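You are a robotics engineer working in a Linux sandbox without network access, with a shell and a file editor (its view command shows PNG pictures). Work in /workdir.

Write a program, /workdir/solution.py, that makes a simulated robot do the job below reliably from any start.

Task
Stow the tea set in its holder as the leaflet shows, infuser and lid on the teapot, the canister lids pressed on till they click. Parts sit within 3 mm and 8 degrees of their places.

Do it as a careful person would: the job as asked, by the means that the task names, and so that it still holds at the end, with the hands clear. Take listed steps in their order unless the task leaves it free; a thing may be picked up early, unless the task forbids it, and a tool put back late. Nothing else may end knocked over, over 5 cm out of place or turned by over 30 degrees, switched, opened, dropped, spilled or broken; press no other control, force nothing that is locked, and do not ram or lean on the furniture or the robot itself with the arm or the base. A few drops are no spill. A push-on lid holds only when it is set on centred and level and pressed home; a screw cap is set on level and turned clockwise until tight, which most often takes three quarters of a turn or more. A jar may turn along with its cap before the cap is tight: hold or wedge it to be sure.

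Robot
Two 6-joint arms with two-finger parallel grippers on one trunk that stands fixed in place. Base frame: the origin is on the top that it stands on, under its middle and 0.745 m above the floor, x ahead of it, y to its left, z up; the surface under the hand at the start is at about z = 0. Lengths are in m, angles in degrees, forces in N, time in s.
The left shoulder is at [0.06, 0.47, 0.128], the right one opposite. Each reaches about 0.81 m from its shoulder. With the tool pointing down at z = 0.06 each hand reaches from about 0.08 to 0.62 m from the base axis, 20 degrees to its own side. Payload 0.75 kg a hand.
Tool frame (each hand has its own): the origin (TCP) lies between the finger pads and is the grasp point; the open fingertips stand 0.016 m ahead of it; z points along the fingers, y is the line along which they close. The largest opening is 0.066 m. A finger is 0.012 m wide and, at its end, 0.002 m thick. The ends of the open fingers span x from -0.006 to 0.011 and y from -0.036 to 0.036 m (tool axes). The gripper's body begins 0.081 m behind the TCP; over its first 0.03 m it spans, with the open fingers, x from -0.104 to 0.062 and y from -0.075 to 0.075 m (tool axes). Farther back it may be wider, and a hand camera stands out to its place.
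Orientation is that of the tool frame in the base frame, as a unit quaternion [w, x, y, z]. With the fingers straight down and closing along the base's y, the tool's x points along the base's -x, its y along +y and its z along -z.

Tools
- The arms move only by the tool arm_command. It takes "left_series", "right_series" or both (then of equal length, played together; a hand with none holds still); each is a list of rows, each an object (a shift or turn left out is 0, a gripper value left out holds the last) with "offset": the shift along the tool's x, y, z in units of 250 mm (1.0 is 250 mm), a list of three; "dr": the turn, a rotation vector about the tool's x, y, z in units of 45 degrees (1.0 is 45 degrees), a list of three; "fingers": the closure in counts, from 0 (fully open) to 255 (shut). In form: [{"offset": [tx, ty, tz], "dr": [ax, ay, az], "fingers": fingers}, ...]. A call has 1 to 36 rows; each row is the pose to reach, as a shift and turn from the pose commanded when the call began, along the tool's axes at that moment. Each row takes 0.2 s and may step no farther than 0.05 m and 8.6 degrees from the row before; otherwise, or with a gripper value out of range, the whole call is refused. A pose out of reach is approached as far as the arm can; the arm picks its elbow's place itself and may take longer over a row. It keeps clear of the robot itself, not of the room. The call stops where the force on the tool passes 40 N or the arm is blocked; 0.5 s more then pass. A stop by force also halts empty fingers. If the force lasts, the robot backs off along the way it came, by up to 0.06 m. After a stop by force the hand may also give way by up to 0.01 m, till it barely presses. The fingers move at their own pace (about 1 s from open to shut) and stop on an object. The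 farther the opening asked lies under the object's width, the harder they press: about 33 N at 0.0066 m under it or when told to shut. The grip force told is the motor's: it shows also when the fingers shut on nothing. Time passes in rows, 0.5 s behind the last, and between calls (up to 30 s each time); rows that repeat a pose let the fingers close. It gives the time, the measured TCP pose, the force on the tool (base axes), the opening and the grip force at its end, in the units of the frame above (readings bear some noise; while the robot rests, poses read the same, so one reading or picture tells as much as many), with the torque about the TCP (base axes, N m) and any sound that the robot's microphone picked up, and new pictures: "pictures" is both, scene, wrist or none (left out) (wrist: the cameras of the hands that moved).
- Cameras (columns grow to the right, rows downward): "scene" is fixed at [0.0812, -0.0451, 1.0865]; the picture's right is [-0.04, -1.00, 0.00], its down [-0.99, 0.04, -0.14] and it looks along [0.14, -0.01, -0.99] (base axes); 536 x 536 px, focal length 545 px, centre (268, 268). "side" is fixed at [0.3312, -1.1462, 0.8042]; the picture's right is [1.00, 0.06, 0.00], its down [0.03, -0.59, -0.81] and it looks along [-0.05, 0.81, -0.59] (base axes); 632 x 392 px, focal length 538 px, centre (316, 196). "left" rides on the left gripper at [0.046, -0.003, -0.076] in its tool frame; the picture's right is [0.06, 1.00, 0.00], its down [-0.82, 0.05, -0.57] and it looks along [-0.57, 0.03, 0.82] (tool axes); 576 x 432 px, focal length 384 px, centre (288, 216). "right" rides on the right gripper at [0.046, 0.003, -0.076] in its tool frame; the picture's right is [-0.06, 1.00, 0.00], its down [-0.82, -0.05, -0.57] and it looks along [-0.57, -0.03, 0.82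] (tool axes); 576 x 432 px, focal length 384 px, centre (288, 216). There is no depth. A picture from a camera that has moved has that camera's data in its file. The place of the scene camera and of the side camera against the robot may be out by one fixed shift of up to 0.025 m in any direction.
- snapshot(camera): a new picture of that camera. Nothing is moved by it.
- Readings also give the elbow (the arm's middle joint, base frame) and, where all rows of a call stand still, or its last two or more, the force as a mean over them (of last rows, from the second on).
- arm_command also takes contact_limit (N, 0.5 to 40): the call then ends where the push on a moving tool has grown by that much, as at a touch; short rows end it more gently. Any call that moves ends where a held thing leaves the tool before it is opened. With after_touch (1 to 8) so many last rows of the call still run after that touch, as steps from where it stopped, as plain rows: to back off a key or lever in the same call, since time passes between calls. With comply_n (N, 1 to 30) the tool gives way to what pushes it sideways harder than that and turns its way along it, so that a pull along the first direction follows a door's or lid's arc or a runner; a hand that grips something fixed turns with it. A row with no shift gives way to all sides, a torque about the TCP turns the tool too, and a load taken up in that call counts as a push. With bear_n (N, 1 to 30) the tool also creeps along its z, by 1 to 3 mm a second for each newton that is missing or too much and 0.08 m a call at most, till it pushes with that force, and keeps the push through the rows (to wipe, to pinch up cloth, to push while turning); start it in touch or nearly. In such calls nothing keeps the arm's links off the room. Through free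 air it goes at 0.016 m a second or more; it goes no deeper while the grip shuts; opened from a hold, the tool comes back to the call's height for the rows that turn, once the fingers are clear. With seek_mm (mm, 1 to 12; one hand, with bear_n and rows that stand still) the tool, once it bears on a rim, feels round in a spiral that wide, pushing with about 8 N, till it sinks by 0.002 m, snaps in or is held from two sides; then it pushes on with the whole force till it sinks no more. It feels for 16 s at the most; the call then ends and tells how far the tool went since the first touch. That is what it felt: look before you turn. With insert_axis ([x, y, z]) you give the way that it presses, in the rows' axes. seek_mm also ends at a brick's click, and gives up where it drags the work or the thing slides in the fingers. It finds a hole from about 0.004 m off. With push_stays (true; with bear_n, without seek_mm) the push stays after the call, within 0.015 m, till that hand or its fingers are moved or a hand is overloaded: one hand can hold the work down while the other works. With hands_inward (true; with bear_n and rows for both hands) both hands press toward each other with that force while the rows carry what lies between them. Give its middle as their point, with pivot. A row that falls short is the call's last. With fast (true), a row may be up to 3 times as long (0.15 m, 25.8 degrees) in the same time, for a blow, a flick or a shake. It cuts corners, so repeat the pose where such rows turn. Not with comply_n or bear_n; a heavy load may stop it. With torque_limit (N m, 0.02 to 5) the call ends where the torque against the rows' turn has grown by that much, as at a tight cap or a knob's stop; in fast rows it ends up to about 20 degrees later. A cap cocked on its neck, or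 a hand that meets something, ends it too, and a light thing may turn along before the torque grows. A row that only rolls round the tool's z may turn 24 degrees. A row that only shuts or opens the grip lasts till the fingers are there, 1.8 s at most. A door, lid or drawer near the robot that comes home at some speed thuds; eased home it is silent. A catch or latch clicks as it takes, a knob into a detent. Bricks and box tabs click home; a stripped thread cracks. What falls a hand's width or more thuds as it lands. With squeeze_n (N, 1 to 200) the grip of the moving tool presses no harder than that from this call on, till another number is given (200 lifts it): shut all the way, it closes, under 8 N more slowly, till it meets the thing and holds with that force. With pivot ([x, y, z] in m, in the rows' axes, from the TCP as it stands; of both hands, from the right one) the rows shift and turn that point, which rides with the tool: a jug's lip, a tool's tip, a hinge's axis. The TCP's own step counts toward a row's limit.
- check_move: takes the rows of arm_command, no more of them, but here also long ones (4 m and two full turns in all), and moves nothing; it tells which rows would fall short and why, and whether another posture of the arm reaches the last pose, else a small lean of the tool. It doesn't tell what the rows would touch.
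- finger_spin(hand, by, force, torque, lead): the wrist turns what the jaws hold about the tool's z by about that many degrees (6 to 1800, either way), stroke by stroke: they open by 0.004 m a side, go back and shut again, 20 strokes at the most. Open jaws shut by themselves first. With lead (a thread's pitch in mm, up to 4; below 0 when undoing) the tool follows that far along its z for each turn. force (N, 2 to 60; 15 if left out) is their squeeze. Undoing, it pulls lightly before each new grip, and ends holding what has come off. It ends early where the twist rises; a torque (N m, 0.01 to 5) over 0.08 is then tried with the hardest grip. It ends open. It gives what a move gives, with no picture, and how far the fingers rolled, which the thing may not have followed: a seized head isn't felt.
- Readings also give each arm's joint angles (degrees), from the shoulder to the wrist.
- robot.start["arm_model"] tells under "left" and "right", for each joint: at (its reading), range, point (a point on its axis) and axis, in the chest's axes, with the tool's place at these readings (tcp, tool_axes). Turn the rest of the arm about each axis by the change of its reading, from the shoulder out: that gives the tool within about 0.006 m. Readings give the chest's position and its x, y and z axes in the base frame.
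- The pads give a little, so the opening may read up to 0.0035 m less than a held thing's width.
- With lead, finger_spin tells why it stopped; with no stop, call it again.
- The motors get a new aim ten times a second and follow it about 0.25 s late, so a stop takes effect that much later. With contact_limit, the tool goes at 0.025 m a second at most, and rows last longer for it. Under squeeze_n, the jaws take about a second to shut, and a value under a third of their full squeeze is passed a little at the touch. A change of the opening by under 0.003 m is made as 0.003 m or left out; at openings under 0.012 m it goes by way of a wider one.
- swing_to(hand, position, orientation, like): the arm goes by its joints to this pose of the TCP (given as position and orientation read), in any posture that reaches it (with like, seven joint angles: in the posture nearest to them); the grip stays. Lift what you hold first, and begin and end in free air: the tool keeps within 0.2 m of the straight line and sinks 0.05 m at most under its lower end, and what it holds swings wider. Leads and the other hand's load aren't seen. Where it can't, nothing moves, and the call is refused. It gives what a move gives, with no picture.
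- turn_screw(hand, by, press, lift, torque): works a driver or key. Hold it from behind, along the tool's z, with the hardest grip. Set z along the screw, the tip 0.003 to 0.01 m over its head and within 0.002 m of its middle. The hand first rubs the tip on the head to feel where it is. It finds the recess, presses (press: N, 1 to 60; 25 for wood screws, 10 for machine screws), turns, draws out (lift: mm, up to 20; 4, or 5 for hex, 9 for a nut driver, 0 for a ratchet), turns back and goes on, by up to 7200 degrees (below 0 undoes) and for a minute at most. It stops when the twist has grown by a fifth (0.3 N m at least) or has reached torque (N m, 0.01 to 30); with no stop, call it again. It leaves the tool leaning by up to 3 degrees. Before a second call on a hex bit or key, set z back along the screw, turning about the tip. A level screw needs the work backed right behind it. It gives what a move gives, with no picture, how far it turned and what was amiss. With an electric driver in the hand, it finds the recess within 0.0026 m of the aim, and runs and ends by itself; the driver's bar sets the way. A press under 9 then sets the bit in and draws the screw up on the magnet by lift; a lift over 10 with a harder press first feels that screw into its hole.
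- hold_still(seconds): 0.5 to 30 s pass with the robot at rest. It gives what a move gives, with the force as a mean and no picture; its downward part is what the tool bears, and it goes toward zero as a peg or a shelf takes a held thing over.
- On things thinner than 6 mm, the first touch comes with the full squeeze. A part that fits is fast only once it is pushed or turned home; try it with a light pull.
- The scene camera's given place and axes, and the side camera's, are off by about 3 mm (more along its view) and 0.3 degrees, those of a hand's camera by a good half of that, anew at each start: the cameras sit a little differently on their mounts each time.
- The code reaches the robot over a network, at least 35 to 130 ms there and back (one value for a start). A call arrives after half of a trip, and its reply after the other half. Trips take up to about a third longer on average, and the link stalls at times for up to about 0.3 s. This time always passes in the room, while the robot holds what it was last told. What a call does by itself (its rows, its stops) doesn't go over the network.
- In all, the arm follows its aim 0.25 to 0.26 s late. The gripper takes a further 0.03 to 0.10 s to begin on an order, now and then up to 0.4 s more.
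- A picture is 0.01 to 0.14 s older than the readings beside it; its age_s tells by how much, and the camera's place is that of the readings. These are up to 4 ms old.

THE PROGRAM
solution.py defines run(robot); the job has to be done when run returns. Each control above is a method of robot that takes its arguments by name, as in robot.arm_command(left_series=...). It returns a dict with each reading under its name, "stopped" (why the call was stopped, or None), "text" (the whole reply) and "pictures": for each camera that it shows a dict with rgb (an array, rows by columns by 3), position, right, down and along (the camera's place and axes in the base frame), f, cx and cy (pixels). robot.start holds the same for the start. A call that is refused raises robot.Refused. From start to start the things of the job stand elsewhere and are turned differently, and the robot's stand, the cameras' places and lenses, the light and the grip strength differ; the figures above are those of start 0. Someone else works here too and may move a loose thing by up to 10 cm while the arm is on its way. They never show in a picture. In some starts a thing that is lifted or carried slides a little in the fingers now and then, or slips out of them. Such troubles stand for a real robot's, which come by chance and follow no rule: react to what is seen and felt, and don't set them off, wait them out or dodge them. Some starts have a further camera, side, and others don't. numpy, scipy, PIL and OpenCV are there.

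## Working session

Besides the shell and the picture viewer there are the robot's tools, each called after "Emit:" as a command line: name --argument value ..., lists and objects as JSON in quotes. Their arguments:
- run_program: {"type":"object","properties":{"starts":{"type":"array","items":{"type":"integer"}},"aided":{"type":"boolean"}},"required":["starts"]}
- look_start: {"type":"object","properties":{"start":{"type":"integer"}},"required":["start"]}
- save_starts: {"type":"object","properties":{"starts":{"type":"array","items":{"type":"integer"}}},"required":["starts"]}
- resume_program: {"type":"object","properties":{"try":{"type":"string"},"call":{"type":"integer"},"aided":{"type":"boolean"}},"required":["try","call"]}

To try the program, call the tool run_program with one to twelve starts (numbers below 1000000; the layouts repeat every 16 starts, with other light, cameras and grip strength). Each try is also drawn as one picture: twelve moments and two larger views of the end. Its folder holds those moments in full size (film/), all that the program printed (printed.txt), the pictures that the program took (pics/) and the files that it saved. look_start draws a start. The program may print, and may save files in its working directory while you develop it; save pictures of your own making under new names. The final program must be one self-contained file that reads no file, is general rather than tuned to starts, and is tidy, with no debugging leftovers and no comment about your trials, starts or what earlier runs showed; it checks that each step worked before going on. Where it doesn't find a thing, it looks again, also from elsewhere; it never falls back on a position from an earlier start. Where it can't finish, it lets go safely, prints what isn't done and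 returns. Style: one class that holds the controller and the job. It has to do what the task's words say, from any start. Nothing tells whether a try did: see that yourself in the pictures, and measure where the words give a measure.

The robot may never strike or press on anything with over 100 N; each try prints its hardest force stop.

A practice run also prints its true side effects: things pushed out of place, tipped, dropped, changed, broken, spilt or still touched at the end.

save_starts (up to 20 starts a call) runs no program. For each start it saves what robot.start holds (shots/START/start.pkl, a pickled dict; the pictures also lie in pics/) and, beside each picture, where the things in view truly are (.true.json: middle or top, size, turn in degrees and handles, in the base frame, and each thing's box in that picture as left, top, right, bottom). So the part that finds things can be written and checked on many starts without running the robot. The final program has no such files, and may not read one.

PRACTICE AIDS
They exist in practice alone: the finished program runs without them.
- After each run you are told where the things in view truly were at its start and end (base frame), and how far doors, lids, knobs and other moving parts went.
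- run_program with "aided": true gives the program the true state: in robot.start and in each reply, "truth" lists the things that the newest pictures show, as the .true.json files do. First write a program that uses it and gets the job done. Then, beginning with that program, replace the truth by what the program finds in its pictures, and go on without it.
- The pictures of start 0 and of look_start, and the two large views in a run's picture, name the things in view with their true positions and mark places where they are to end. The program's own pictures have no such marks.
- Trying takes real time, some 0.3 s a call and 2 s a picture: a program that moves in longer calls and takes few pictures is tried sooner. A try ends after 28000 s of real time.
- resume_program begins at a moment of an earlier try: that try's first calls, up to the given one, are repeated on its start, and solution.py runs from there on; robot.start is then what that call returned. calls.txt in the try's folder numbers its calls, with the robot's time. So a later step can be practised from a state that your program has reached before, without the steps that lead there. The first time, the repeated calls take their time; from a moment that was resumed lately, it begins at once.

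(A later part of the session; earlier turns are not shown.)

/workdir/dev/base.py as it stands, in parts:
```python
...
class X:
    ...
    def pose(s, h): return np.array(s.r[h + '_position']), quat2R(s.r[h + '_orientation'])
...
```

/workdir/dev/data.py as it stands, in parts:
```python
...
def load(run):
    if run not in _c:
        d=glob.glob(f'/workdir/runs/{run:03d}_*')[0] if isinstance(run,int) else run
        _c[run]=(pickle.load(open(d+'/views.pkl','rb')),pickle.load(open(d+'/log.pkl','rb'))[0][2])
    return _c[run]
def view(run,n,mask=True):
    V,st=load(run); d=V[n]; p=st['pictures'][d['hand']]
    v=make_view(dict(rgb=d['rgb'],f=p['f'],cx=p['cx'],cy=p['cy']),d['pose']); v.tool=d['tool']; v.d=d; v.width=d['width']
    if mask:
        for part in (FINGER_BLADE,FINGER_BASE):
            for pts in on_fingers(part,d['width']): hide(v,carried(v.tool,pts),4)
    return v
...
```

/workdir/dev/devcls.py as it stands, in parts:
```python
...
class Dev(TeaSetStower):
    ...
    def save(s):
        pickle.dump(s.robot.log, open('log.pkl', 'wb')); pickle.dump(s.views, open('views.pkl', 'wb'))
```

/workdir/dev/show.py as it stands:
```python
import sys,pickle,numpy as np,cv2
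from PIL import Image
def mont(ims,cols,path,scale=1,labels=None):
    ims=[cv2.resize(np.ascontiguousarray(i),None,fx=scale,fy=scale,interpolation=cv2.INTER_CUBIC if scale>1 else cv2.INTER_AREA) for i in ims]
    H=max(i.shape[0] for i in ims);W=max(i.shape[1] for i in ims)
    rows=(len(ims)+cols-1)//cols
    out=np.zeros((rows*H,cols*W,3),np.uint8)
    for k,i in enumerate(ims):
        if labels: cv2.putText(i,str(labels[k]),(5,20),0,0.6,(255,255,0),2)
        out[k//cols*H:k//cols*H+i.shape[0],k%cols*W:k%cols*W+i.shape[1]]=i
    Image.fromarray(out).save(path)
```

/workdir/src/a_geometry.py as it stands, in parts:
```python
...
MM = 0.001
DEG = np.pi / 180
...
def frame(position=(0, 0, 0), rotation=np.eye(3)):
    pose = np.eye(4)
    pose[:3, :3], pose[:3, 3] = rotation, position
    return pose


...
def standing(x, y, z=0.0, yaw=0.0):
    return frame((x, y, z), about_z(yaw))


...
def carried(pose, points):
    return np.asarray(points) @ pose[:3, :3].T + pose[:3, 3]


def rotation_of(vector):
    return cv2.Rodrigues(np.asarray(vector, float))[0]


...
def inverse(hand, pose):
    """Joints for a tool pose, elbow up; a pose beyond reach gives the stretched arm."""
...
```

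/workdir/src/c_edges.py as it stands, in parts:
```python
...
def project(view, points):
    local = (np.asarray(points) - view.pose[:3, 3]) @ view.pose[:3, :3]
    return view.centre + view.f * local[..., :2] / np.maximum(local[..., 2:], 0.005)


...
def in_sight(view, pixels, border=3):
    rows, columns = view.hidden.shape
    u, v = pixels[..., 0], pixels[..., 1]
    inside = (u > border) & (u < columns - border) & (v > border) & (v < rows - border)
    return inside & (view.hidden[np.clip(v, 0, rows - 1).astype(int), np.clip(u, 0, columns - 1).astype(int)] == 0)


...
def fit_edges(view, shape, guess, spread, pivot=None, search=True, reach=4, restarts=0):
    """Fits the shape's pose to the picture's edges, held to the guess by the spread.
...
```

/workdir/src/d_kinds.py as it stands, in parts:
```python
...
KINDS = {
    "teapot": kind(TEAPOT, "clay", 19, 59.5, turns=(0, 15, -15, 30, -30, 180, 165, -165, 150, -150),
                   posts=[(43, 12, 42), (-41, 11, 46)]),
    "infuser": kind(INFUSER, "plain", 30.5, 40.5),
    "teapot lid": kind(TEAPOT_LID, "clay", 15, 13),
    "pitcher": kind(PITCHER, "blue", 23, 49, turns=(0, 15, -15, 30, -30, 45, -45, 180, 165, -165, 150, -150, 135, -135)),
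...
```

View /workdir/v/a.png

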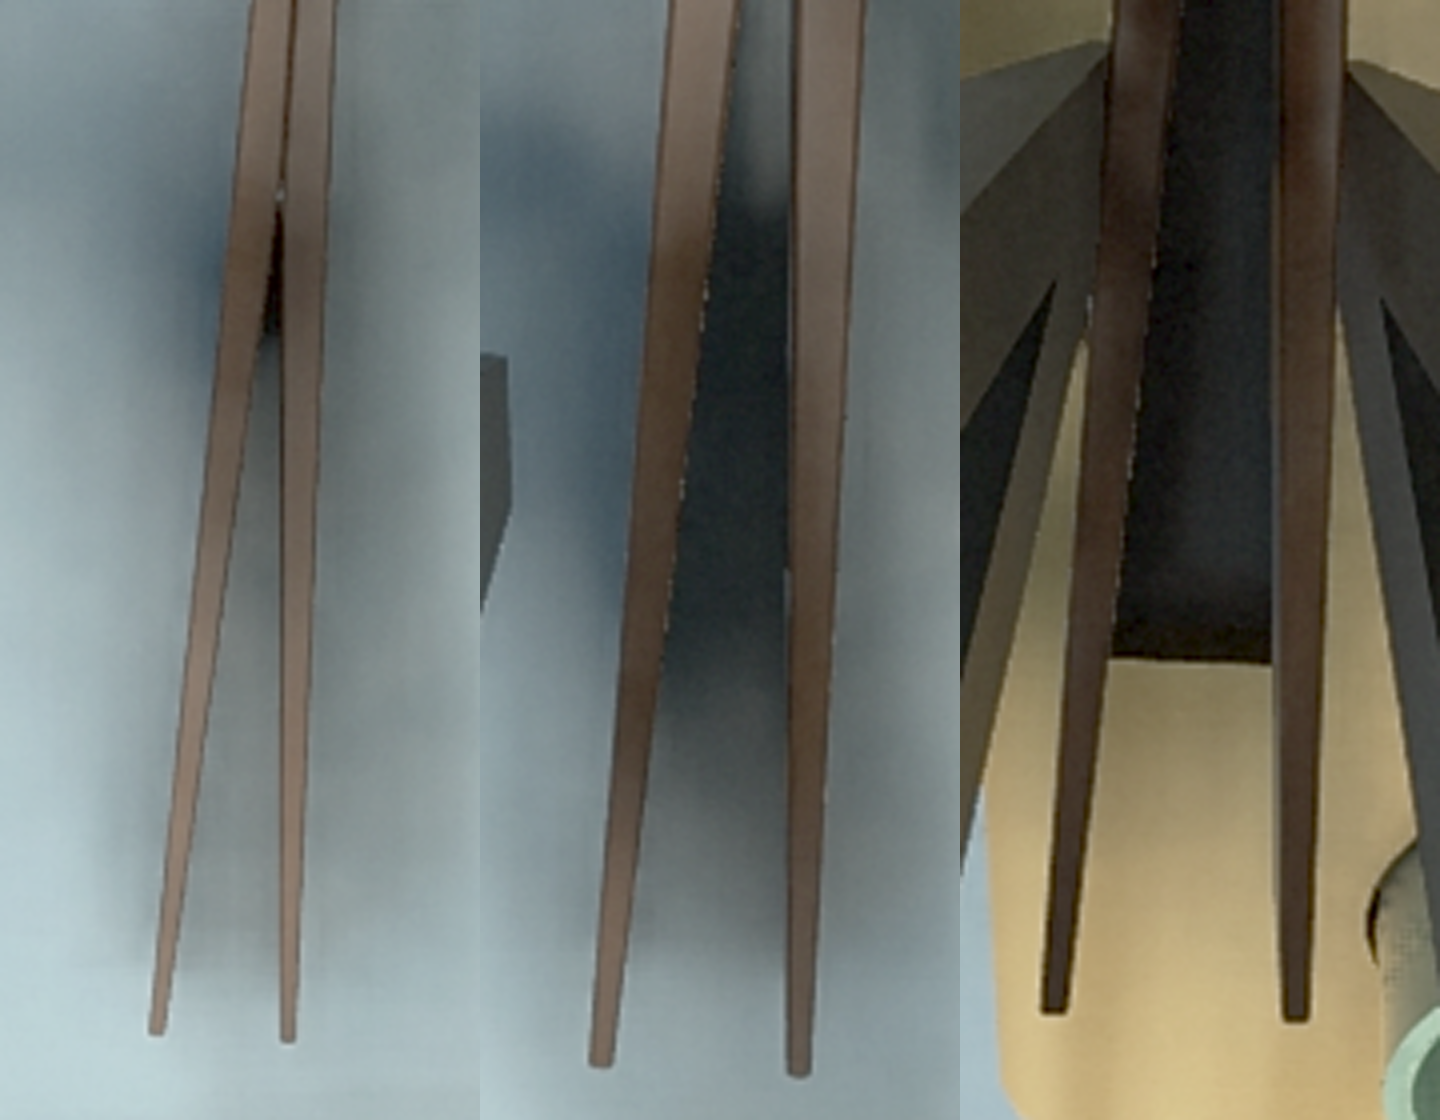

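```bash
cd /workdir/dev; cat > t20.py <<'E'
from data import *
import glob
ims=[];lab=[]
for run in sorted(glob.glob('/workdir/runs/020_*'))+['/workdir/runs/019_start13']:
    V,st=load(run); t=[t for t in st['truth'] if 'tongs' in t['name']][0]
    P=standing(*t['centre'][:2],0,t['yaw']*DEG)
    for n,d in V.items():
        if not d.get('sweep') or n>120: continue
        v=view(run,n); px=project(v,carried(P,KINDS['tongs'].shape.hull))
        if in_sight(v,px,8).all():
            f=fit_edges(v,KINDS['tongs'].shape,P,(4,4,0.01,0.01,0.01,2),restarts=4)
            eye=carried(inv(f.pose),v.pose[:3,3])
            print(run[-8:],n,(eye*1e3).round(),round(f.support,2),(inv(P)@f.pose)[:2,3]*1e3)
            ims.append((norm(eye),eye,run,n,f.pose))
pickle.dump(ims,open('tongs_views.pkl','wb'))
E
python t20.py
```

```text
0_start0 50 [-36. -83. 311.] 0.84 [-0.72  1.14]
0_start0 70 [ 36. -88. 317.] 0.86 [0.42 0.57]
0_start1 45 [-335.  -56.  314.] 0.83 [1.38 1.15]
0_start1 63 [-313.    7.  314.] 0.75 [1.7  0.87]
0_start1 76 [209. 231. 314.] 0.83 [2.62 0.77]
0_start1 101 [-310.  -29.  314.] 0.76 [1.46 1.42]
0_start2 52 [  5. 152. 316.] 0.88 [-0.33  0.03]
0_start2 72 [-119.   84.  317.] 0.81 [-2.15 -0.23]
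0_start3 54 [ -0. -67. 319.] 0.68 [1.58 3.46]
0_start4 41 [-195. -110.  314.] 0.84 [ 2.07 -2.66]
_start13 43 [-277.  112.  313.] 0.74 [-0.27  2.66]
_start13 54 [ 75.  69. 322.] 0.87 [1.52 1.94]
```

```bash
cd /workdir/dev; cat > t21.py <<'E'
from data import *
L=pickle.load(open('tongs_views.pkl','rb'))
def top(v,P,h=0.016,res=10):
    xs=np.arange(-76,76,1/res)+0.5/res; ys=np.arange(16,-16,-1/res)-0.5/res
    pts=np.stack(np.broadcast_arrays(xs[None,:],ys[:,None],h*1e3),-1)*MM
    im=cv2.remap(v.rgb,(project(v,carried(P,pts))-0.5).astype(np.float32),None,cv2.INTER_CUBIC)
    lo,hi=np.percentile(im,[1,99.8]); im=(np.clip((im-lo)/(hi-lo),0,1)**0.7*255).astype(np.uint8).copy()
    for x in range(-70,71,10):
        for y in range(-15,16,5): cv2.circle(im,(int((x+76)*res),int((16-y)*res)),2,(255,255,0),-1)
    return im
ims=[]
for i in (0,6):
    _,eye,run,n,P=L[i]; ims.append(top(view(run,n),P))
# close views with the known table pose
run='/workdir/runs/020_start0'
P=L[1][4]
for n in (472,474):
    v=view(run,n); f=fit_edges(v,KINDS['tongs'].shape,P,(4,4,0.01,0.01,0.01,2),restarts=4); print((inv(P)@f.pose)[:3,3]*1e3,carried(inv(f.pose),v.pose[:3,3])*1e3)
    ims.append(top(v,f.pose))
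mont(ims,1,'../v/a.png')
E
python t21.py
```

```text
[-2.05  0.47  0.  ] [-82.1   -2.88 186.75]
[-1.46  1.03  0.  ] [-43.3   -2.26 120.55]
```

View /workdir/v/a.png

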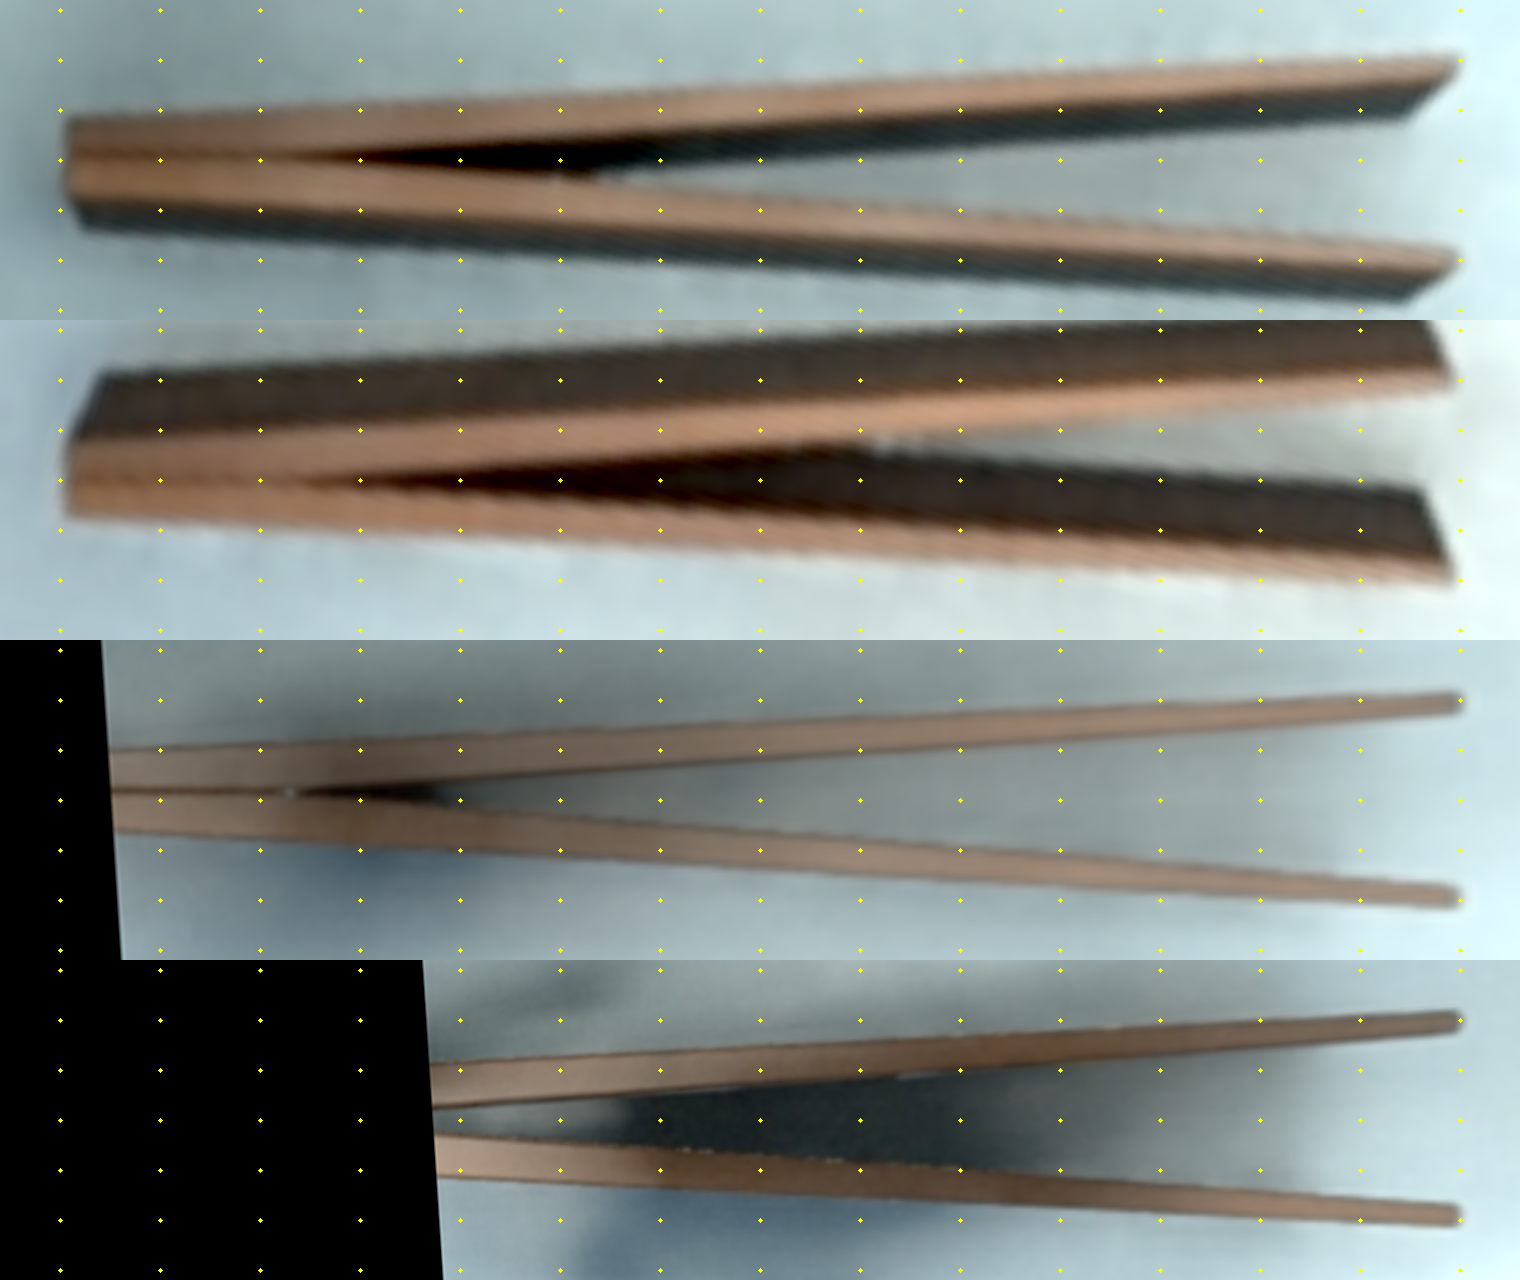

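```bash
cd /workdir/runs; sed -n '/PLAN teapot lid/,/PLAN pitcher/p' 020_start2/dbg.txt | cut -c1-170 | head -12; echo; sed -n '/PLAN gold canister/,/PLAN aroma cup 0/p' 020_start2/dbg.txt | cut -c1-200 | head -40; echo; sed -n '/PLAN pitcher/,/PLAN black lid/p' 020_start3/dbg.txt | grep -v steer | cut -c1-170; echo;  sed -n '/PLAN gold canister/,/PLAN black lid/p' 020_start5/dbg.txt | cut -c1-200 | head -16
```

```text
 125  240.0 ===== PLAN teapot lid [539.36 300.33   0.13] left effort 0.5 lean 10  cpu 28
 127  243.8 thing sup 0.04 n 83 [-0.73 -0.49 -0.01  0.   -0.    0.  ] tilt 0.0
 127  243.8 stock left [] missing 0
 127  243.8 SETBACK the teapot lid is not where it was
 128  246.4 ===== PLAN teapot lid [455.38 231.98  -0.11] left effort 0.5 lean 10  cpu 28
 130  248.7 thing sup 0.77 n 83 [-0.   -1.04  0.03  0.01  0.01  0.  ] tilt 0.0
 132  250.7 thing sup 0.74 n 83 [-0.3   0.01  0.11 -0.01 -0.01  0.  ] tilt 0.0
 132  250.7 steer [ 1.1  -0.23  0.15  0.    0.    0.  ]
 135  255.0 gripped teapot lid w 12.3 [ 0.76  0.68 -0.94 -0.25  0.15 -0.37]
 138  260.2 thing sup 0.86 n 56 [ 0.21 -0.1  -0.34 -1.17 -2.22  0.  ] tilt 2.4
 138  260.2 holder sup 0.95 n 44 [-0.03 -0.28 -0.13 -0.03  0.    0.  ]
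 140  262.2 thing sup 0.84 n 56 [-0.06 -0.05  0.03 -0.09 -0.08 -0.  ] tilt 0.4

 201  366.9 ===== PLAN gold canister [ 269.62 -214.62   -0.18] right effort 0.0 lean 0  cpu 35
 204  374.0 thing sup 0.78 n 121 [-0.29  0.28  0.39  0.06 -0.02  0.  ] tilt 0.1
 204  374.0 stock right [('gold canister', 269, -214, 64)] missing 0
 204  374.0 SETBACK the gold canister is not where it was
 205  375.9 ===== PLAN gold canister [ 269.34 -214.36    0.12] right effort 0.0 lean 0  cpu 36
 207  377.1 thing sup 0.75 n 121 [-0.05 -0.   -0.06  0.03 -0.02  0.  ] tilt 0.1
 207  377.1 stock right [('gold canister', 269, -214, 60)] missing 0
 207  377.1 SETBACK the gold canister is not where it was
 208  379.0 ===== PLAN gold canister [ 269.28 -214.39   -0.05] right effort 0.0 lean 0  cpu 36
 210  380.3 thing sup 0.76 n 122 [-0.06 -0.1   0.19  0.03  0.06 -0.  ] tilt 0.1
 210  380.3 stock right [('gold canister', 269, -215, 63)] missing 0
 210  380.3 SETBACK the gold canister is not where it was
 211  382.1 ===== PLAN gold canister [ 269.25 -214.52    0.12] right effort 0.0 lean 0  cpu 37
 213  383.4 thing sup 0.77 n 120 [-0.    0.16  0.1   0.07 -0.02  0.  ] tilt 0.1
 213  383.4 stock right [('gold canister', 269, -214, 63)] missing 0
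 213  383.4 SETBACK the gold canister is not where it was
 214  385.2 ===== PLAN gold canister [ 269.29 -214.39    0.09] right effort 0.0 lean 0  cpu 38
 216  386.5 thing sup 0.78 n 119 [ 0.12  0.05  0.15  0.07 -0.01 -0.  ] tilt 0.1
 216  386.5 stock right [('gold canister', 269, -214, 63)] missing 0
 216  386.5 SETBACK the gold canister is not where it was
 217  388.3 ===== PLAN gold canister [ 269.42 -214.39    0.17] right effort 0.0 lean 0  cpu 39
 219  389.6 thing sup 0.78 n 120 [-0.08 -0.17 -0.09 -0.02 -0.06 -0.  ] tilt 0.1
 219  389.6 stock right [('gold canister', 269, -215, 63)] missing 0
 219  389.6 SETBACK the gold canister is not where it was
 220  391.5 ===== PLAN gold canister [ 269.35 -214.57   -0.03] right effort 0.0 lean 0  cpu 40
 222  392.7 thing sup 0.80 n 119 [-0.    0.09 -0.03  0.04  0.01  0.  ] tilt 0.1
 222  392.7 stock right [('gold canister', 269, -215, 64)] missing 0
 222  392.7 SETBACK the gold canister is not where it was
 223  394.6 ===== PLAN gold canister [ 269.34 -214.51   -0.12] right effort 0.0 lean 0  cpu 40
 225  395.8 thing sup 0.77 n 120 [ 0.26  0.06  0.19  0.03 -0.07  0.  ] tilt 0.1
 225  395.8 stock right [('gold canister', 270, -214, 62)] missing 0
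 225  395.8 SETBACK the gold canister is not where it was
 226  397.6 ===== PLAN gold canister [ 269.58 -214.48    0.06] right effort 0.0 lean 0  cpu 41
 228  398.9 thing sup 0.78 n 122 [-0.23  0.2   0.06  0.08  0.01  0.  ] tilt 0.1
 228  398.9 stock right [('gold canister', 269, -214, 64)] missing 0
 228  398.9 SETBACK the gold canister is not where it was
 229  400.7 ===== PLAN gold canister [ 269.33 -214.31    0.07] right effort 0.0 lean 0  cpu 42
 231  402.0 thing sup 0.78 n 118 [ 0.02 -0.13  0.18  0.04 -0.03  0.  ] tilt 0.1
 231  402.0 stock right [('gold canister', 269, -214, 61)] missing 0
 231  402.0 SETBACK the gold canister is not where it was

 126  220.5 ===== PLAN pitcher [ 467.82 -269.44   -0.69] right effort 3.1 lean 10  cpu 20
 129  228.6 thing sup 0.70 n 124 [-1.53  1.74 -2.09 -0.21 -0.12  3.26] tilt 0.3
 131  230.8 thing sup 0.64 n 121 [-0.11 -0.25  0.49 -0.06  0.12 -0.12] tilt 0.3
 134  236.4 gripped pitcher w 46.2 [ 0.2  -1.15  0.48  0.14 -0.09  0.4 ]
 137  245.0 thing sup 0.65 n 86 [-0.96  0.27  0.82 -0.25 -0.91 -2.75] tilt 0.8
 137  245.0 holder sup 0.85 n 59 [-0.35 -0.32  0.04  0.06  0.05 -0.13]
 139  247.0 thing sup 0.66 n 87 [-0.54  0.1  -0.18 -0.1   0.33 -0.44] tilt 1.1
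 139  247.0 holder sup 0.69 n 55 [-0.19 -0.29 -0.07 -0.01  0.06 -0.07]
 140  249.4 lowered to 13.0 [-0.16 -0.19 12.71 -0.86 -0.46 -0.06] F [2.9, 3.2, -0.6] w 46.2
 141  251.4 lowered to -2.0 [-2.18 -0.2  -1.38 -0.7   0.11 -0.05] F [1.5, 3.0, 0.0] w 46.2
 145  256.4 holder sup 0.96 n 157 [-0.23 -0.12 -0.24 -0.    0.02  0.05]
 145  256.4 thing sup 0.72 n 121 [ 1.03  0.87 -1.82  2.78  0.46 -1.09] tilt 2.1
 145  256.4 SEATED pitcher [-0.99  0.68 -3.05  2.04  0.55 -1.27] tilt 2.1
 145  256.4 SETBACK the pitcher does not sit right
 146  257.8 ===== PLAN pitcher [441.72   2.25   8.95] left effort 1.3 lean 10  cpu 22
 149  266.2 thing sup 0.74 n 131 [4.85 1.58 0.3  0.17 0.13 2.47] tilt 2.3
 151  268.6 thing sup 0.69 n 122 [-0.84 -0.47  0.99 -0.41  0.36 -0.58] tilt 2.0
 154  274.1 gripped pitcher w 47.9 [ 0.57  2.79  1.76 -0.14  0.24  0.01]
 157  277.2 thing sup 0.61 n 103 [ 1.63  0.19  0.61 -1.88 -0.43 -0.82] tilt 2.5
 157  277.2 holder sup 0.82 n 38 [ 0.04 -0.26  0.98  0.   -0.02 -0.01]
 159  278.7 thing sup 0.61 n 100 [-0.62 -0.53  0.31 -0.34  0.3   0.19] tilt 0.8
 159  278.7 holder None
 160  281.1 lowered to 13.0 [ 0.37  0.2  17.58  0.01  0.5  -0.24] F [0.4, -0.5, 0.0] w 47.9
 161  282.8 lowered to 10.0 [-0.22 -0.04 12.09  0.07  0.6  -0.25] F [-1.0, -0.2, 0.7] w 47.9
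 162  284.8 lowered to -2.0 [ 1.18  0.34  1.04  0.25  0.22 -0.36] F [0.8, 0.0, 1.0] w 47.9
 166  289.8 holder sup 0.98 n 98 [ 0.33 -0.21  0.78 -0.06 -0.03 -0.01]
 166  289.8 thing sup 0.70 n 125 [-2.33 -0.96 -1.78 -0.19 -0.52  0.06] tilt 0.3
 166  289.8 SEATED pitcher [-1.12 -0.89 -0.54  0.05 -0.23 -0.3 ] tilt 0.2
 166  289.8 ===== PLAN black canister [ 238.14 -453.55   -0.67] right effort 4.0 lean 0 ASIDE [0.17 0.  ] cpu 24
 169  297.7 thing sup 0.13 n 96 [-9.79 -8.1  -0.09  0.01 -0.03  0.  ] tilt 0.1
 169  297.7 stock right [('black canister', 227, -502, 55)] missing 0
 169  297.7 SETBACK the black canister is not where it was
 170  299.5 ===== PLAN black canister [ 227.28 -502.22    1.06] right effort 4.0 lean 0 ASIDE [0.17 0.  ] cpu 26
 172  302.1 thing sup 0.78 n 117 [-0.68 -1.54  0.24  0.06  0.01 -0.  ] tilt 0.1
 174  304.1 thing sup 0.71 n 110 [-0.07 -0.17 -0.1   0.03 -0.03  0.  ] tilt 0.1
 177  309.2 gripped black canister w 41.6 [ 0.42 -0.34  1.43 -0.15  0.26 -0.1 ]
 180  318.5 thing sup 0.80 n 72 [-0.04 -0.07 -0.18  0.05 -0.07 -0.  ] tilt 0.1
 186  328.3 thing sup 0.78 n 117 [-0.15 -0.12 -0.04  0.06 -0.   -0.  ] tilt 0.1
 186  328.3 ===== PLAN black canister [173.23   1.02  -0.04] left effort 0.0 lean 0  cpu 27
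 189  337.9 thing sup 0.73 n 118 [-0.24  0.26  0.09 -0.01 -0.   -0.  ] tilt 0.1
 191  339.9 thing sup 0.75 n 110 [0.27 0.36 0.06 0.04 0.04 0.  ] tilt 0.1
 194  345.0 gripped black canister w 41.9 [ 0.28  0.45  0.69 -0.25  0.33 -0.1 ]
 197  352.1 thing sup 0.93 n 71 [ 0.04 -0.12 -0.09 -0.05 -0.13  0.  ] tilt 0.5
 197  352.1 holder sup 0.88 n 68 [ 0.03 -0.15  0.2   0.    0.    0.02]
 199  354.1 thing sup 0.91 n 71 [ 0.06 -0.14 -0.02 -0.15 -0.09  0.  ] tilt 0.1
 199  354.1 holder sup 0.96 n 62 [ 0.04 -0.13  0.06  0.01  0.08 -0.03]
 201  357.4 lowered to 13.0 [ 0.62 -0.15 12.81 -0.32  0.   -0.36] F [0.4, 0.3, 0.6] w 41.9
 202  359.3 lowered to -2.0 [ 0.27 -0.58 -0.19 -0.38  0.09 -0.51] F [0.8, -0.5, 5.0] w 41.9
 206  364.4 holder sup 0.94 n 81 [ 0.04 -0.34  0.18 -0.05  0.02 -0.06]
 206  364.4 thing sup 0.78 n 119 [-1.61  0.36 -0.3   0.68  1.33 -0.  ] tilt 1.4
 206  364.4 SEATED black canister [  0.56  -1.02  -0.62  -0.98   1.27 104.51] tilt 1.4
 206  364.4 ===== PLAN gold canister [ 324.22 -210.26    0.11] right effort 0.1 lean 0  cpu 29
 209  371.0 thing sup 0.77 n 117 [-0.18 -0.04  0.38  0.04 -0.07  0.  ] tilt 0.1
 211  373.0 thing sup 0.74 n 111 [ 0.06  0.01 -0.06  0.   -0.02  0.  ] tilt 0.1
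 211  373.0 stock right [('gold canister', 324, -210, 55)] missing 0
 211  373.0 SETBACK the gold canister is not where it was
 212  375.8 ===== PLAN gold canister [ 324.09 -210.3     0.35] right effort 0.1 lean 0  cpu 30
 214  377.1 thing sup 0.79 n 117 [-0.02 -0.2   0.11  0.02 -0.   -0.  ] tilt 0.1
 216  379.1 thing sup 0.77 n 111 [-0.26 -0.13 -0.04 -0.01 -0.05  0.  ] tilt 0.1
 216  379.1 stock right [('gold canister', 324, -211, 58)] missing 0
 216  379.1 SETBACK the gold canister is not where it was
 217  381.9 ===== PLAN gold canister [ 323.79 -210.64    0.37] right effort 0.1 lean 0  cpu 31
 219  383.1 thing sup 0.82 n 117 [ 0.15  0.43  0.26  0.08 -0.02 -0.  ] tilt 0.1
 221  385.1 thing sup 0.74 n 111 [ 0.05 -0.01  0.03  0.03 -0.01 -0.  ] tilt 0.1
 224  390.4 gripped gold canister w 41.6 [ 1.36 -1.61  0.88  0.16  0.28  0.1 ]
 227  395.4 thing sup 0.84 n 71 [-0.83 -0.82 -0.18 -0.02  0.19 -0.  ] tilt 0.2
 227  395.4 holder sup 0.90 n 38 [-0.4   0.16 -0.32 -0.02  0.02 -0.17]
 229  397.4 thing sup 0.90 n 71 [ 0.   -0.05  0.   -0.04 -0.03 -0.  ] tilt 0.2
 229  397.4 holder sup 0.94 n 35 [-0.15 -0.18 -0.24  0.01  0.04 -0.15]
 234  403.5 lowered to 13.0 [ 0.05  0.54 13.22 -0.2   0.18 -0.07] F [0.6, 0.6, -0.2] w 41.6
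 235  405.4 lowered to -2.0 [ 0.06  0.78  0.24 -0.16  0.07 -0.06] F [0.9, -0.7, 4.6] w 41.6
 239  410.7 holder sup 0.96 n 69 [ 0.1  -0.11 -0.32 -0.    0.01 -0.02]
 239  410.7 thing sup 0.85 n 117 [ 0.8   0.04  0.16  0.33 -0.62  0.  ] tilt 0.5
 239  410.7 SEATED gold canister [ 0.61  0.75  0.49  0.18 -0.53 -0.19] tilt 0.6
 239  410.7 ===== PLAN black lid [  -5.95 -260.01    0.3 ] right effort 4.0 lean 0 ASIDE [0.17 0.  ] cpu 33

 204  390.0 ===== PLAN gold canister [ 535.08 -397.21   -0.15] right effort 0.0 lean 0  cpu 42
 206  395.4 thing sup 0.76 n 117 [-1.34 -0.32  0.56 -0.04 -0.08 -0.  ] tilt 0.1
 206  395.4 stock right [('black canister', 534, -398, 60)] missing 1
 206  395.4 SETBACK the gold canister is not where it was
 209  401.1 stock right [] missing 0
 209  401.1 ===== PLAN gold canister [ 534.37 -397.49   -0.27] right effort 0.0 lean 0  cpu 45
 211  404.6 thing sup 0.75 n 117 [-0.71  0.02  0.6  -0.07 -0.01  0.  ] tilt 0.1
 211  404.6 stock right [('black canister', 534, -398, 59)] missing 1
 211  404.6 SETBACK the gold canister is not where it was
 214  410.4 stock right [] missing 0
 214  410.4 ===== PLAN gold canister [ 533.99 -397.65   -0.25] right effort 0.0 lean 0  cpu 47
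 216  414.0 thing sup 0.77 n 117 [-0.49  0.17  0.92 -0.08  0.03 -0.  ] tilt 0.0
 218  416.0 thing sup 0.80 n 110 [ 0.17 -0.21  0.04 -0.05 -0.04 -0.  ] tilt 0.1
 218  416.0 steer [ 0.32 -0.61  0.83  0.    0.    0.  ]
 221  421.3 gripped gold canister w 41.6 [ 0.73  2.28  0.68 -0.24  0.15 -0.72]
 224  428.4 thing sup 0.84 n 71 [-0.58 -0.23  0.08 -0.07  0.13 -0.  ] tilt 0.1
```

```bash
cd /workdir; cat > dev/mv.py <<'E'
import sys
from PIL import Image,ImageDraw
fs=sys.argv[1:]; cols=min(3,len(fs)); W=Image.new('RGB',(576*cols,432*((len(fs)+cols-1)//cols)))
for i,f in enumerate(fs):
    r,n=f.split(':'); import glob
    im=Image.open(glob.glob(f'/workdir/runs/{r}/dv/{int(n):04d}.jpg')[0]); ImageDraw.Draw(im).text((4,4),f,fill=(255,255,0)); W.paste(im,((i%cols)*576,(i//cols)*432))
W.save('/workdir/v/a.png')
E
python dev/mv.py 020_start2:204 020_start5:206 020_start3:211 020_start3:129 020_start3:145 020_start4:284; sed -n '/PLAN gold lid/,/PLAN aroma cup 0/p' runs/020_start4/dbg.txt | cut -c1-170 | head -50
```

```text
 250  440.0 ===== PLAN gold lid [  64.95 -176.2     0.57] right effort 0.0 lean 0  cpu 31
 253  448.7 thing sup 0.84 n 106 [-0.48 -0.21 -0.12 -0.14  0.02  0.  ] tilt 0.1
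 255  450.8 thing sup 0.85 n 106 [ 0.05 -0.13 -0.04 -0.11  0.04 -0.  ] tilt 0.2
 255  450.8 steer [ 0.05 -0.45 -0.07  0.    0.    0.  ]
 258  455.9 gripped gold lid w 44.5 [ 0.49 -0.47  0.58  0.16  0.29 -0.5 ]
 261  461.7 thing sup 0.81 n 73 [ 0.01  0.19  0.39 -0.31 -0.09 -0.  ] tilt 0.2
 261  461.7 holder sup 0.97 n 20 [-0.17  0.15 -0.24 -0.01 -0.    0.03]
 263  463.9 thing sup 0.84 n 73 [-0.03 -0.08  0.08 -0.21  0.2  -0.  ] tilt 0.4
 263  463.9 holder None
 263  463.9 steer [-0.33 -0.94 16.89  0.    0.    0.  ]
 264  465.1 steer [-0.55 -0.9  16.2   0.    0.    0.  ]
 265  466.1 steer [-0.67  1.59 15.93  0.    0.    0.  ]
 266  467.2 steer [-0.96 -1.53 15.8   0.    0.    0.  ]
 267  468.2 steer [-1.47  0.84 15.13  0.    0.    0.  ]
 268  469.2 steer [-2.15 -0.32 14.12  0.    0.    0.  ]
 269  471.4 lowered to 5.0 [ 0.43  2.38  8.91 -0.13  0.48 -0.09] F [0.7, 1.4, 4.8] w 44.5
 270  473.2 lowered to 2.0 [ 0.56  2.23  6.21  0.37  0.59 -0.21] F [1.1, 2.1, 5.5] w 44.5
 271  475.1 lowered to -2.0 [-0.03  2.22  4.52  1.15  0.87 -0.34] F [-2.1, -0.2, 9.6] w 44.5
 273  476.9 thing sup 0.48 n 71 [ 0.05 -1.12  0.   -1.28 -1.54  0.  ] tilt 1.8
 273  476.9 holder None
 275  478.4 thing sup 0.47 n 67 [ 0.09 -0.14  0.02 -2.91 -0.11  0.  ] tilt 3.2
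 275  478.4 holder None
 275  478.4 steer [-1.26  0.95 12.04  0.    0.    0.  ]
 276  479.9 steer [-1.79  0.81 12.14  0.    0.    0.  ]
 277  480.9 steer [-1.86 -1.99 12.11  0.    0.    0.  ]
 278  481.9 steer [-1.83  0.43 12.24  0.    0.    0.  ]
 279  484.1 lowered to 5.0 [-0.39  1.09  7.94 -2.87 -0.13  0.25] F [0.8, 0.1, 1.8] w 44.5
 280  485.9 lowered to -2.0 [ 0.31  2.12  4.13 -2.37 -0.01  0.13] F [-0.3, 0.3, 11.4] w 44.5
 282  487.8 thing sup 0.51 n 74 [-0.33 -3.36  1.74  2.7   1.21  0.  ] tilt 1.3
 282  487.8 holder None
 284  489.2 thing sup 0.42 n 75 [-0.32  0.23 -0.01  0.61  0.84 -0.  ] tilt 1.1
 284  489.2 thing sup 0.42 n 75 [-0.31  0.26 -0.01  0.7   0.9  -0.  ] tilt 1.2
 284  489.2 SETBACK the gold lid does not sit in the fingers as it did
 288  495.2 thing sup 0.41 n 71 [-0.03 -0.74  0.81 -1.26  0.26  0.  ] tilt 1.7
 288  495.2 thing sup 0.45 n 71 [ 1.39 -1.35 -0.65 -3.84 -3.49  0.  ] tilt 5.2
 294  504.1 thing sup 0.86 n 106 [-0.24  3.98  0.09 -0.12 -0.07  0.  ] tilt 0.1
 294  504.1 ===== PLAN gold lid [ 251.86 -267.33    0.09] right effort 0.0 lean 0  cpu 33
 296  506.3 thing sup 0.85 n 106 [ 0.1   0.27 -0.31 -0.1   0.01  0.  ] tilt 0.2
 298  508.5 thing sup 0.81 n 107 [ 0.14  0.19  0.41 -0.06  0.01 -0.  ] tilt 0.3
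 298  508.5 steer [-0.32  0.39 -0.51  0.    0.    0.  ]
 301  513.3 gripped gold lid w 44.5 [ 0.95 -1.84  0.53  0.05  0.18 -0.08]
 304  519.0 thing sup 0.84 n 74 [ 0.04 -0.6   0.09 -0.53 -0.04 -0.  ] tilt 0.5
 304  519.0 holder None
 306  521.1 thing sup 0.85 n 74 [ 0.02  0.03  0.01  0.05 -0.1  -0.  ] tilt 0.1
 306  521.1 holder None
 306  521.1 steer [ 0.33 -0.67 15.93  0.    0.    0.  ]
 307  522.4 steer [ 0.22 -0.59 14.93  0.    0.    0.  ]
 308  523.4 steer [ 0.01  1.72 14.67  0.    0.    0.  ]
 309  524.5 steer [-0.21 -1.27 14.23  0.    0.    0.  ]
 310  525.5 steer [-0.68  1.05 13.77  0.    0.    0.  ]
```

View /workdir/v/a.png

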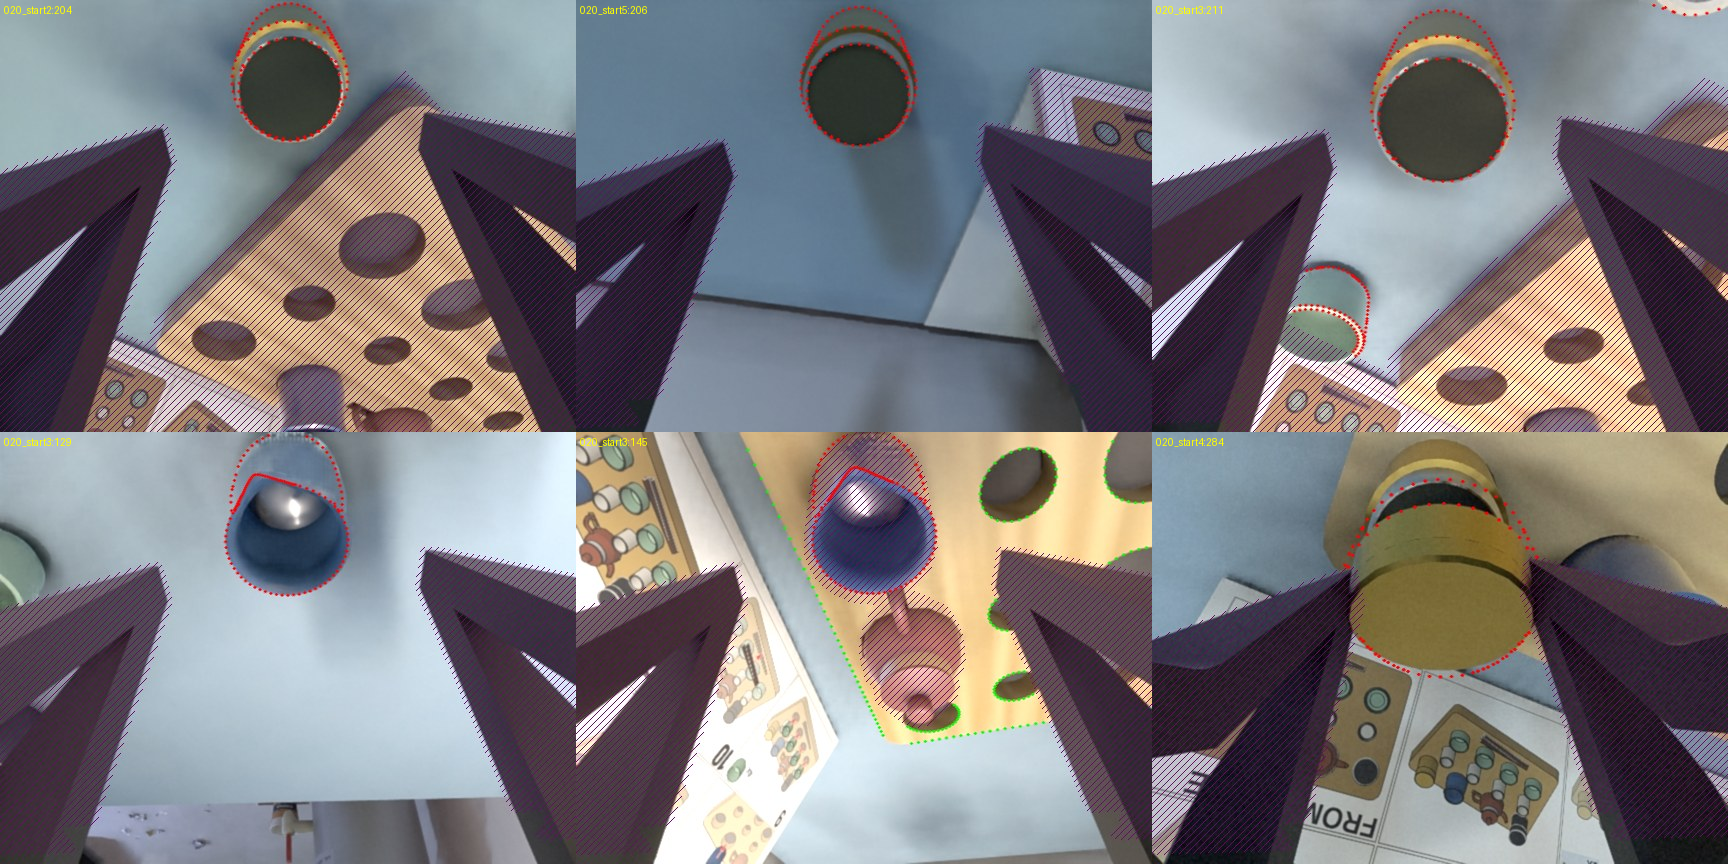

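```bash
cd /workdir/dev; cat > t22.py <<'E'
from data import *
import sys
np.set_printoptions(linewidth=200,suppress=True,precision=2)
run,a,b,hand=sys.argv[1],int(sys.argv[2]),int(sys.argv[3]),sys.argv[4]
log=pickle.load(open(f'/workdir/runs/{run}/log.pkl','rb'))
def rd(r):
    w,x,y,z=r[hand+'_orientation']; return frame(r[hand+'_position'],Rotation.from_quat([x,y,z,w]).as_matrix())
aim=rd(log[0][2]); pa=pj=None
for n,(name,kw,r) in enumerate(log):
    if name=='swing_to' and kw['hand']==hand:
        w,x,y,z=kw['orientation']; aim=frame(kw['position'],Rotation.from_quat([x,y,z,w]).as_matrix())
    if name=='arm_command' and hand+'_series' in kw:
        row=kw[hand+'_series'][-1]; aim=aim@frame(np.array(row['offset'])*0.25,rotation_of(np.array(row['dr'])*45*DEG))
        ja,j=inverse(hand,aim)/DEG,inverse(hand,rd(r))/DEG
        if a<=n<=b: print(n,'daim',ja-pa,'dj',j-pj,'err',ja-j)
        pa,pj=ja,j
E
python t22.py 020_start4 261 272 right;  python t22.py 020_start4 305 314 right; grep -h -E "^(left|right) [0-9]" ../runs/020*/dbg.txt
cd ../runs; for s in 0 1 2 3 4 5; do awk '/PLAN/{if(n)printf "%s:%d ",name,n; name=$5; n=0} /lowered to/{ if($5!="-2.0" || last=="-2.0" ) ; last=$5} /holder/{n++} END{print ""}' 020_start$s/dbg.txt; done
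```

```text
262 daim [-0.01  0.44  2.36  0.23 -2.39 -0.43] dj [-0.17  0.7   1.14  0.21 -1.93 -0.19] err [-0.29 -0.34 -0.6   0.15  0.1  -0.17]
264 daim [ 0.    0.01  0.01  0.29  0.02 -0.  ] dj [ 0.01 -0.01  0.16 -0.   -0.15  0.01] err [-0.3  -0.32 -0.75  0.44  0.27 -0.18]
265 daim [ 0.   -0.01  0.08  0.17 -0.07 -0.  ] dj [-0.    0.07 -0.05  0.68  0.09 -0.04] err [-0.29 -0.39 -0.62 -0.07  0.11 -0.13]
266 daim [-0.    0.03 -0.03 -0.66  0.05 -0.  ] dj [-0.04 -0.01  0.05 -0.74  0.01 -0.1 ] err [-0.25 -0.34 -0.69  0.01  0.14 -0.04]
267 daim [ 0.   -0.01  0.02  0.63  0.01 -0.  ] dj [ 0.01  0.12 -0.07  0.61  0.2   0.09] err [-0.26 -0.47 -0.6   0.03 -0.05 -0.13]
268 daim [ 0.    0.06 -0.03 -0.34  0.1  -0.  ] dj [-0.01  0.09  0.04 -0.28  0.1  -0.06] err [-0.25 -0.51 -0.67 -0.03 -0.05 -0.07]
269 daim [ 0.    0.93  0.33  0.   -1.14 -0.  ] dj [-0.01  0.51  0.15 -0.09 -1.5  -0.09] err [-0.24 -0.09 -0.5   0.07  0.3   0.01]
270 daim [-0.   -1.06  1.47  0.   -1.59 -0.01] dj [-0.03 -0.29  1.02  0.04 -1.24  0.08] err [-0.21 -0.85 -0.05  0.03 -0.05 -0.07]
271 daim [-0.    0.39  1.34  0.   -1.52 -0.01] dj [-0.   -0.51  1.2   0.17 -1.5   0.07] err [-0.21  0.05  0.08 -0.14 -0.07 -0.15]
272 daim [-0.   -1.84 -3.79 -0.01  4.11  0.06] dj [-0.   -0.01 -2.39 -0.05  3.78 -0.12] err [-0.21 -1.78 -1.32 -0.09  0.26  0.02]
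305 daim [ 0.18  0.37  2.56  0.28 -2.81 -0.53] dj [-0.02  0.71  1.55  0.18 -2.71 -0.02] err [-0.16 -0.54 -0.27  0.41 -0.07 -0.47]
307 daim [ 0.    0.07 -0.02  0.13 -0.03 -0.  ] dj [-0.01  0.11  0.02  0.04 -0.02 -0.02] err [-0.15 -0.57 -0.31  0.49 -0.09 -0.45]
308 daim [ 0.    0.05  0.01  0.11 -0.01 -0.  ] dj [-0.   -0.04  0.12  0.63 -0.09 -0.15] err [-0.14 -0.48 -0.42 -0.03 -0.01 -0.3 ]
309 daim [ 0.   -0.02  0.06 -0.71 -0.04 -0.  ] dj [ 0.    0.13 -0.14 -0.81  0.21 -0.18] err [-0.14 -0.63 -0.22  0.06 -0.26 -0.13]
310 daim [-0.    0.07 -0.07  0.52  0.1  -0.  ] dj [-0.05 -0.12  0.29  0.74 -0.22 -0.07] err [-0.09 -0.45 -0.57 -0.15  0.07 -0.05]
311 daim [-0.   -0.06  0.14 -0.43 -0.11 -0.  ] dj [ 0.03  0.23 -0.18 -0.39  0.23  0.01] err [-0.12 -0.73 -0.25 -0.2  -0.28 -0.06]
312 daim [ 0.    0.68  0.49  0.   -1.03 -0.  ] dj [-0.02  0.17  0.47 -0.21 -1.43 -0.1 ] err [-0.1  -0.23 -0.23  0.01  0.13  0.04]
313 daim [-0.   -1.    1.39  0.   -1.53 -0.  ] dj [ 0.03 -0.43  1.13 -0.05 -1.42  0.06] err [-0.14 -0.8   0.03  0.06  0.01 -0.02]
314 daim [-0.    0.63  1.5  -0.   -1.73  0.  ] dj [ 0.01 -0.51  1.42  0.05 -1.67  0.12] err [-0.15  0.35  0.11  0.01 -0.04 -0.14]
left 7 [ 0.39 -0.1  -0.09 -1.51 -0.53 -0.29] [-1.3   1.94 -0.65] fr [0.32 0.55 0.5  0.19 0.11 0.35]
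right 7 [-0.58 -0.21 -0.66  3.39  0.2   0.87] [ 1.3  -1.94 -1.34] fr [0.28 0.56 0.41 0.18 0.11 0.29]
left 7 [-0.14  0.15 -0.38  1.4   2.46  2.18] [ 3.47 -0.08 -2.01] fr [0.27 0.59 0.55 0.16 0.15 0.39]
right 7 [-0.19  0.54 -0.55  1.36 -0.59 -4.05] [-3.47  0.08  0.03] fr [0.24 0.61 0.46 0.27 0.12 0.36]
left 7 [-0.46  0.39 -0.36  1.79  1.62 -1.73] [ 3.01 -0.77 -1.49] fr [0.26 0.41 0.46 0.25 0.1  0.27]
right 7 [ 0.28  0.59 -0.15 -1.1  -0.48  0.74] [-3.01  0.77 -0.47] fr [0.22 0.55 0.46 0.27 0.1  0.39]
left 7 [-0.41  0.2   0.2   1.34  1.58  1.48] [ 2.04 -0.68 -0.37] fr [0.24 0.54 0.45 0.22 0.1  0.35]
right 7 [ 0.16  0.1  -0.07 -0.42  0.86 -0.5 ] [-2.04  0.68 -0.16] fr [0.24 0.61 0.42 0.17 0.09 0.31]
left 7 [ 0.31  0.26 -0.09 -1.74  1.43  3.22] [ 4.26  1.47 -0.37] fr [0.29 0.69 0.62 0.27 0.13 0.46]
right 7 [-0.19 -0.13 -0.07  0.73 -0.25  2.58] [-4.26 -1.47 -1.11] fr [0.3  0.48 0.35 0.29 0.06 0.38]
left 7 [-0.05 -0.35 -0.54 -1.76  2.43  0.45] [ 8.43  2.44 -1.28] fr [0.22 0.7  0.48 0.16 0.11 0.31]
right 7 [-0.72 -0.13  0.14  2.41 -1.85  0.31] [-8.43 -2.44 -0.98] fr [0.22 0.5  0.5  0.22 0.09 0.33]
:1 teapot:3 infuser:3 teapot:3 pitcher:3 black:3 gold:3 black:3 gold:3 aroma:3 aroma:3 aroma:3 aroma:3 tasting:3 tasting:3 tasting:3 tasting:3 tongs:8 tongs:8 tongs:8 tongs:8 tongs:8 tongs:8 tongs:8 tongs:8 tongs:8 
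:1 teapot:3 infuser:3 teapot:3 pitcher:3 black:3 gold:3 black:5 gold:3 aroma:3 aroma:3 aroma:3 aroma:3 tasting:3 tasting:3 tasting:3 tasting:3 tongs:2 tongs:8 tongs:8 tongs:8 tongs:8 tongs:8 tongs:8 tongs:8 tongs:8 
:1 teapot:3 infuser:3 teapot:3 pitcher:3 black:3 black:3 aroma:3 aroma:3 aroma:3 aroma:3 tasting:3 tasting:3 tasting:3 tasting:3 tongs:8 tongs:8 tongs:8 tongs:8 tongs:3 tongs:8 tongs:8 tongs:8 tongs:8 
:1 teapot:3 infuser:3 teapot:3 pitcher:3 pitcher:3 black:3 gold:3 black:3 gold:3 aroma:3 aroma:3 aroma:3 aroma:3 tasting:3 tasting:3 tasting:3 tasting:3 
:1 teapot:3 infuser:3 teapot:3 pitcher:3 black:3 gold:3 black:3 gold:5 gold:7 aroma:3 aroma:5 aroma:3 aroma:3 tasting:3 tasting:3 tasting:3 tasting:3 tongs:8 tongs:8 tongs:8 tongs:8 tongs:8 tongs:8 tongs:8 tongs:8 tongs:9 
:1 teapot:3 infuser:5 teapot:3 pitcher:3 black:5 gold:3 black:3 gold:3 aroma:3 aroma:3 aroma:3 aroma:3 tasting:3 tasting:3 tasting:3 tasting:3 
```

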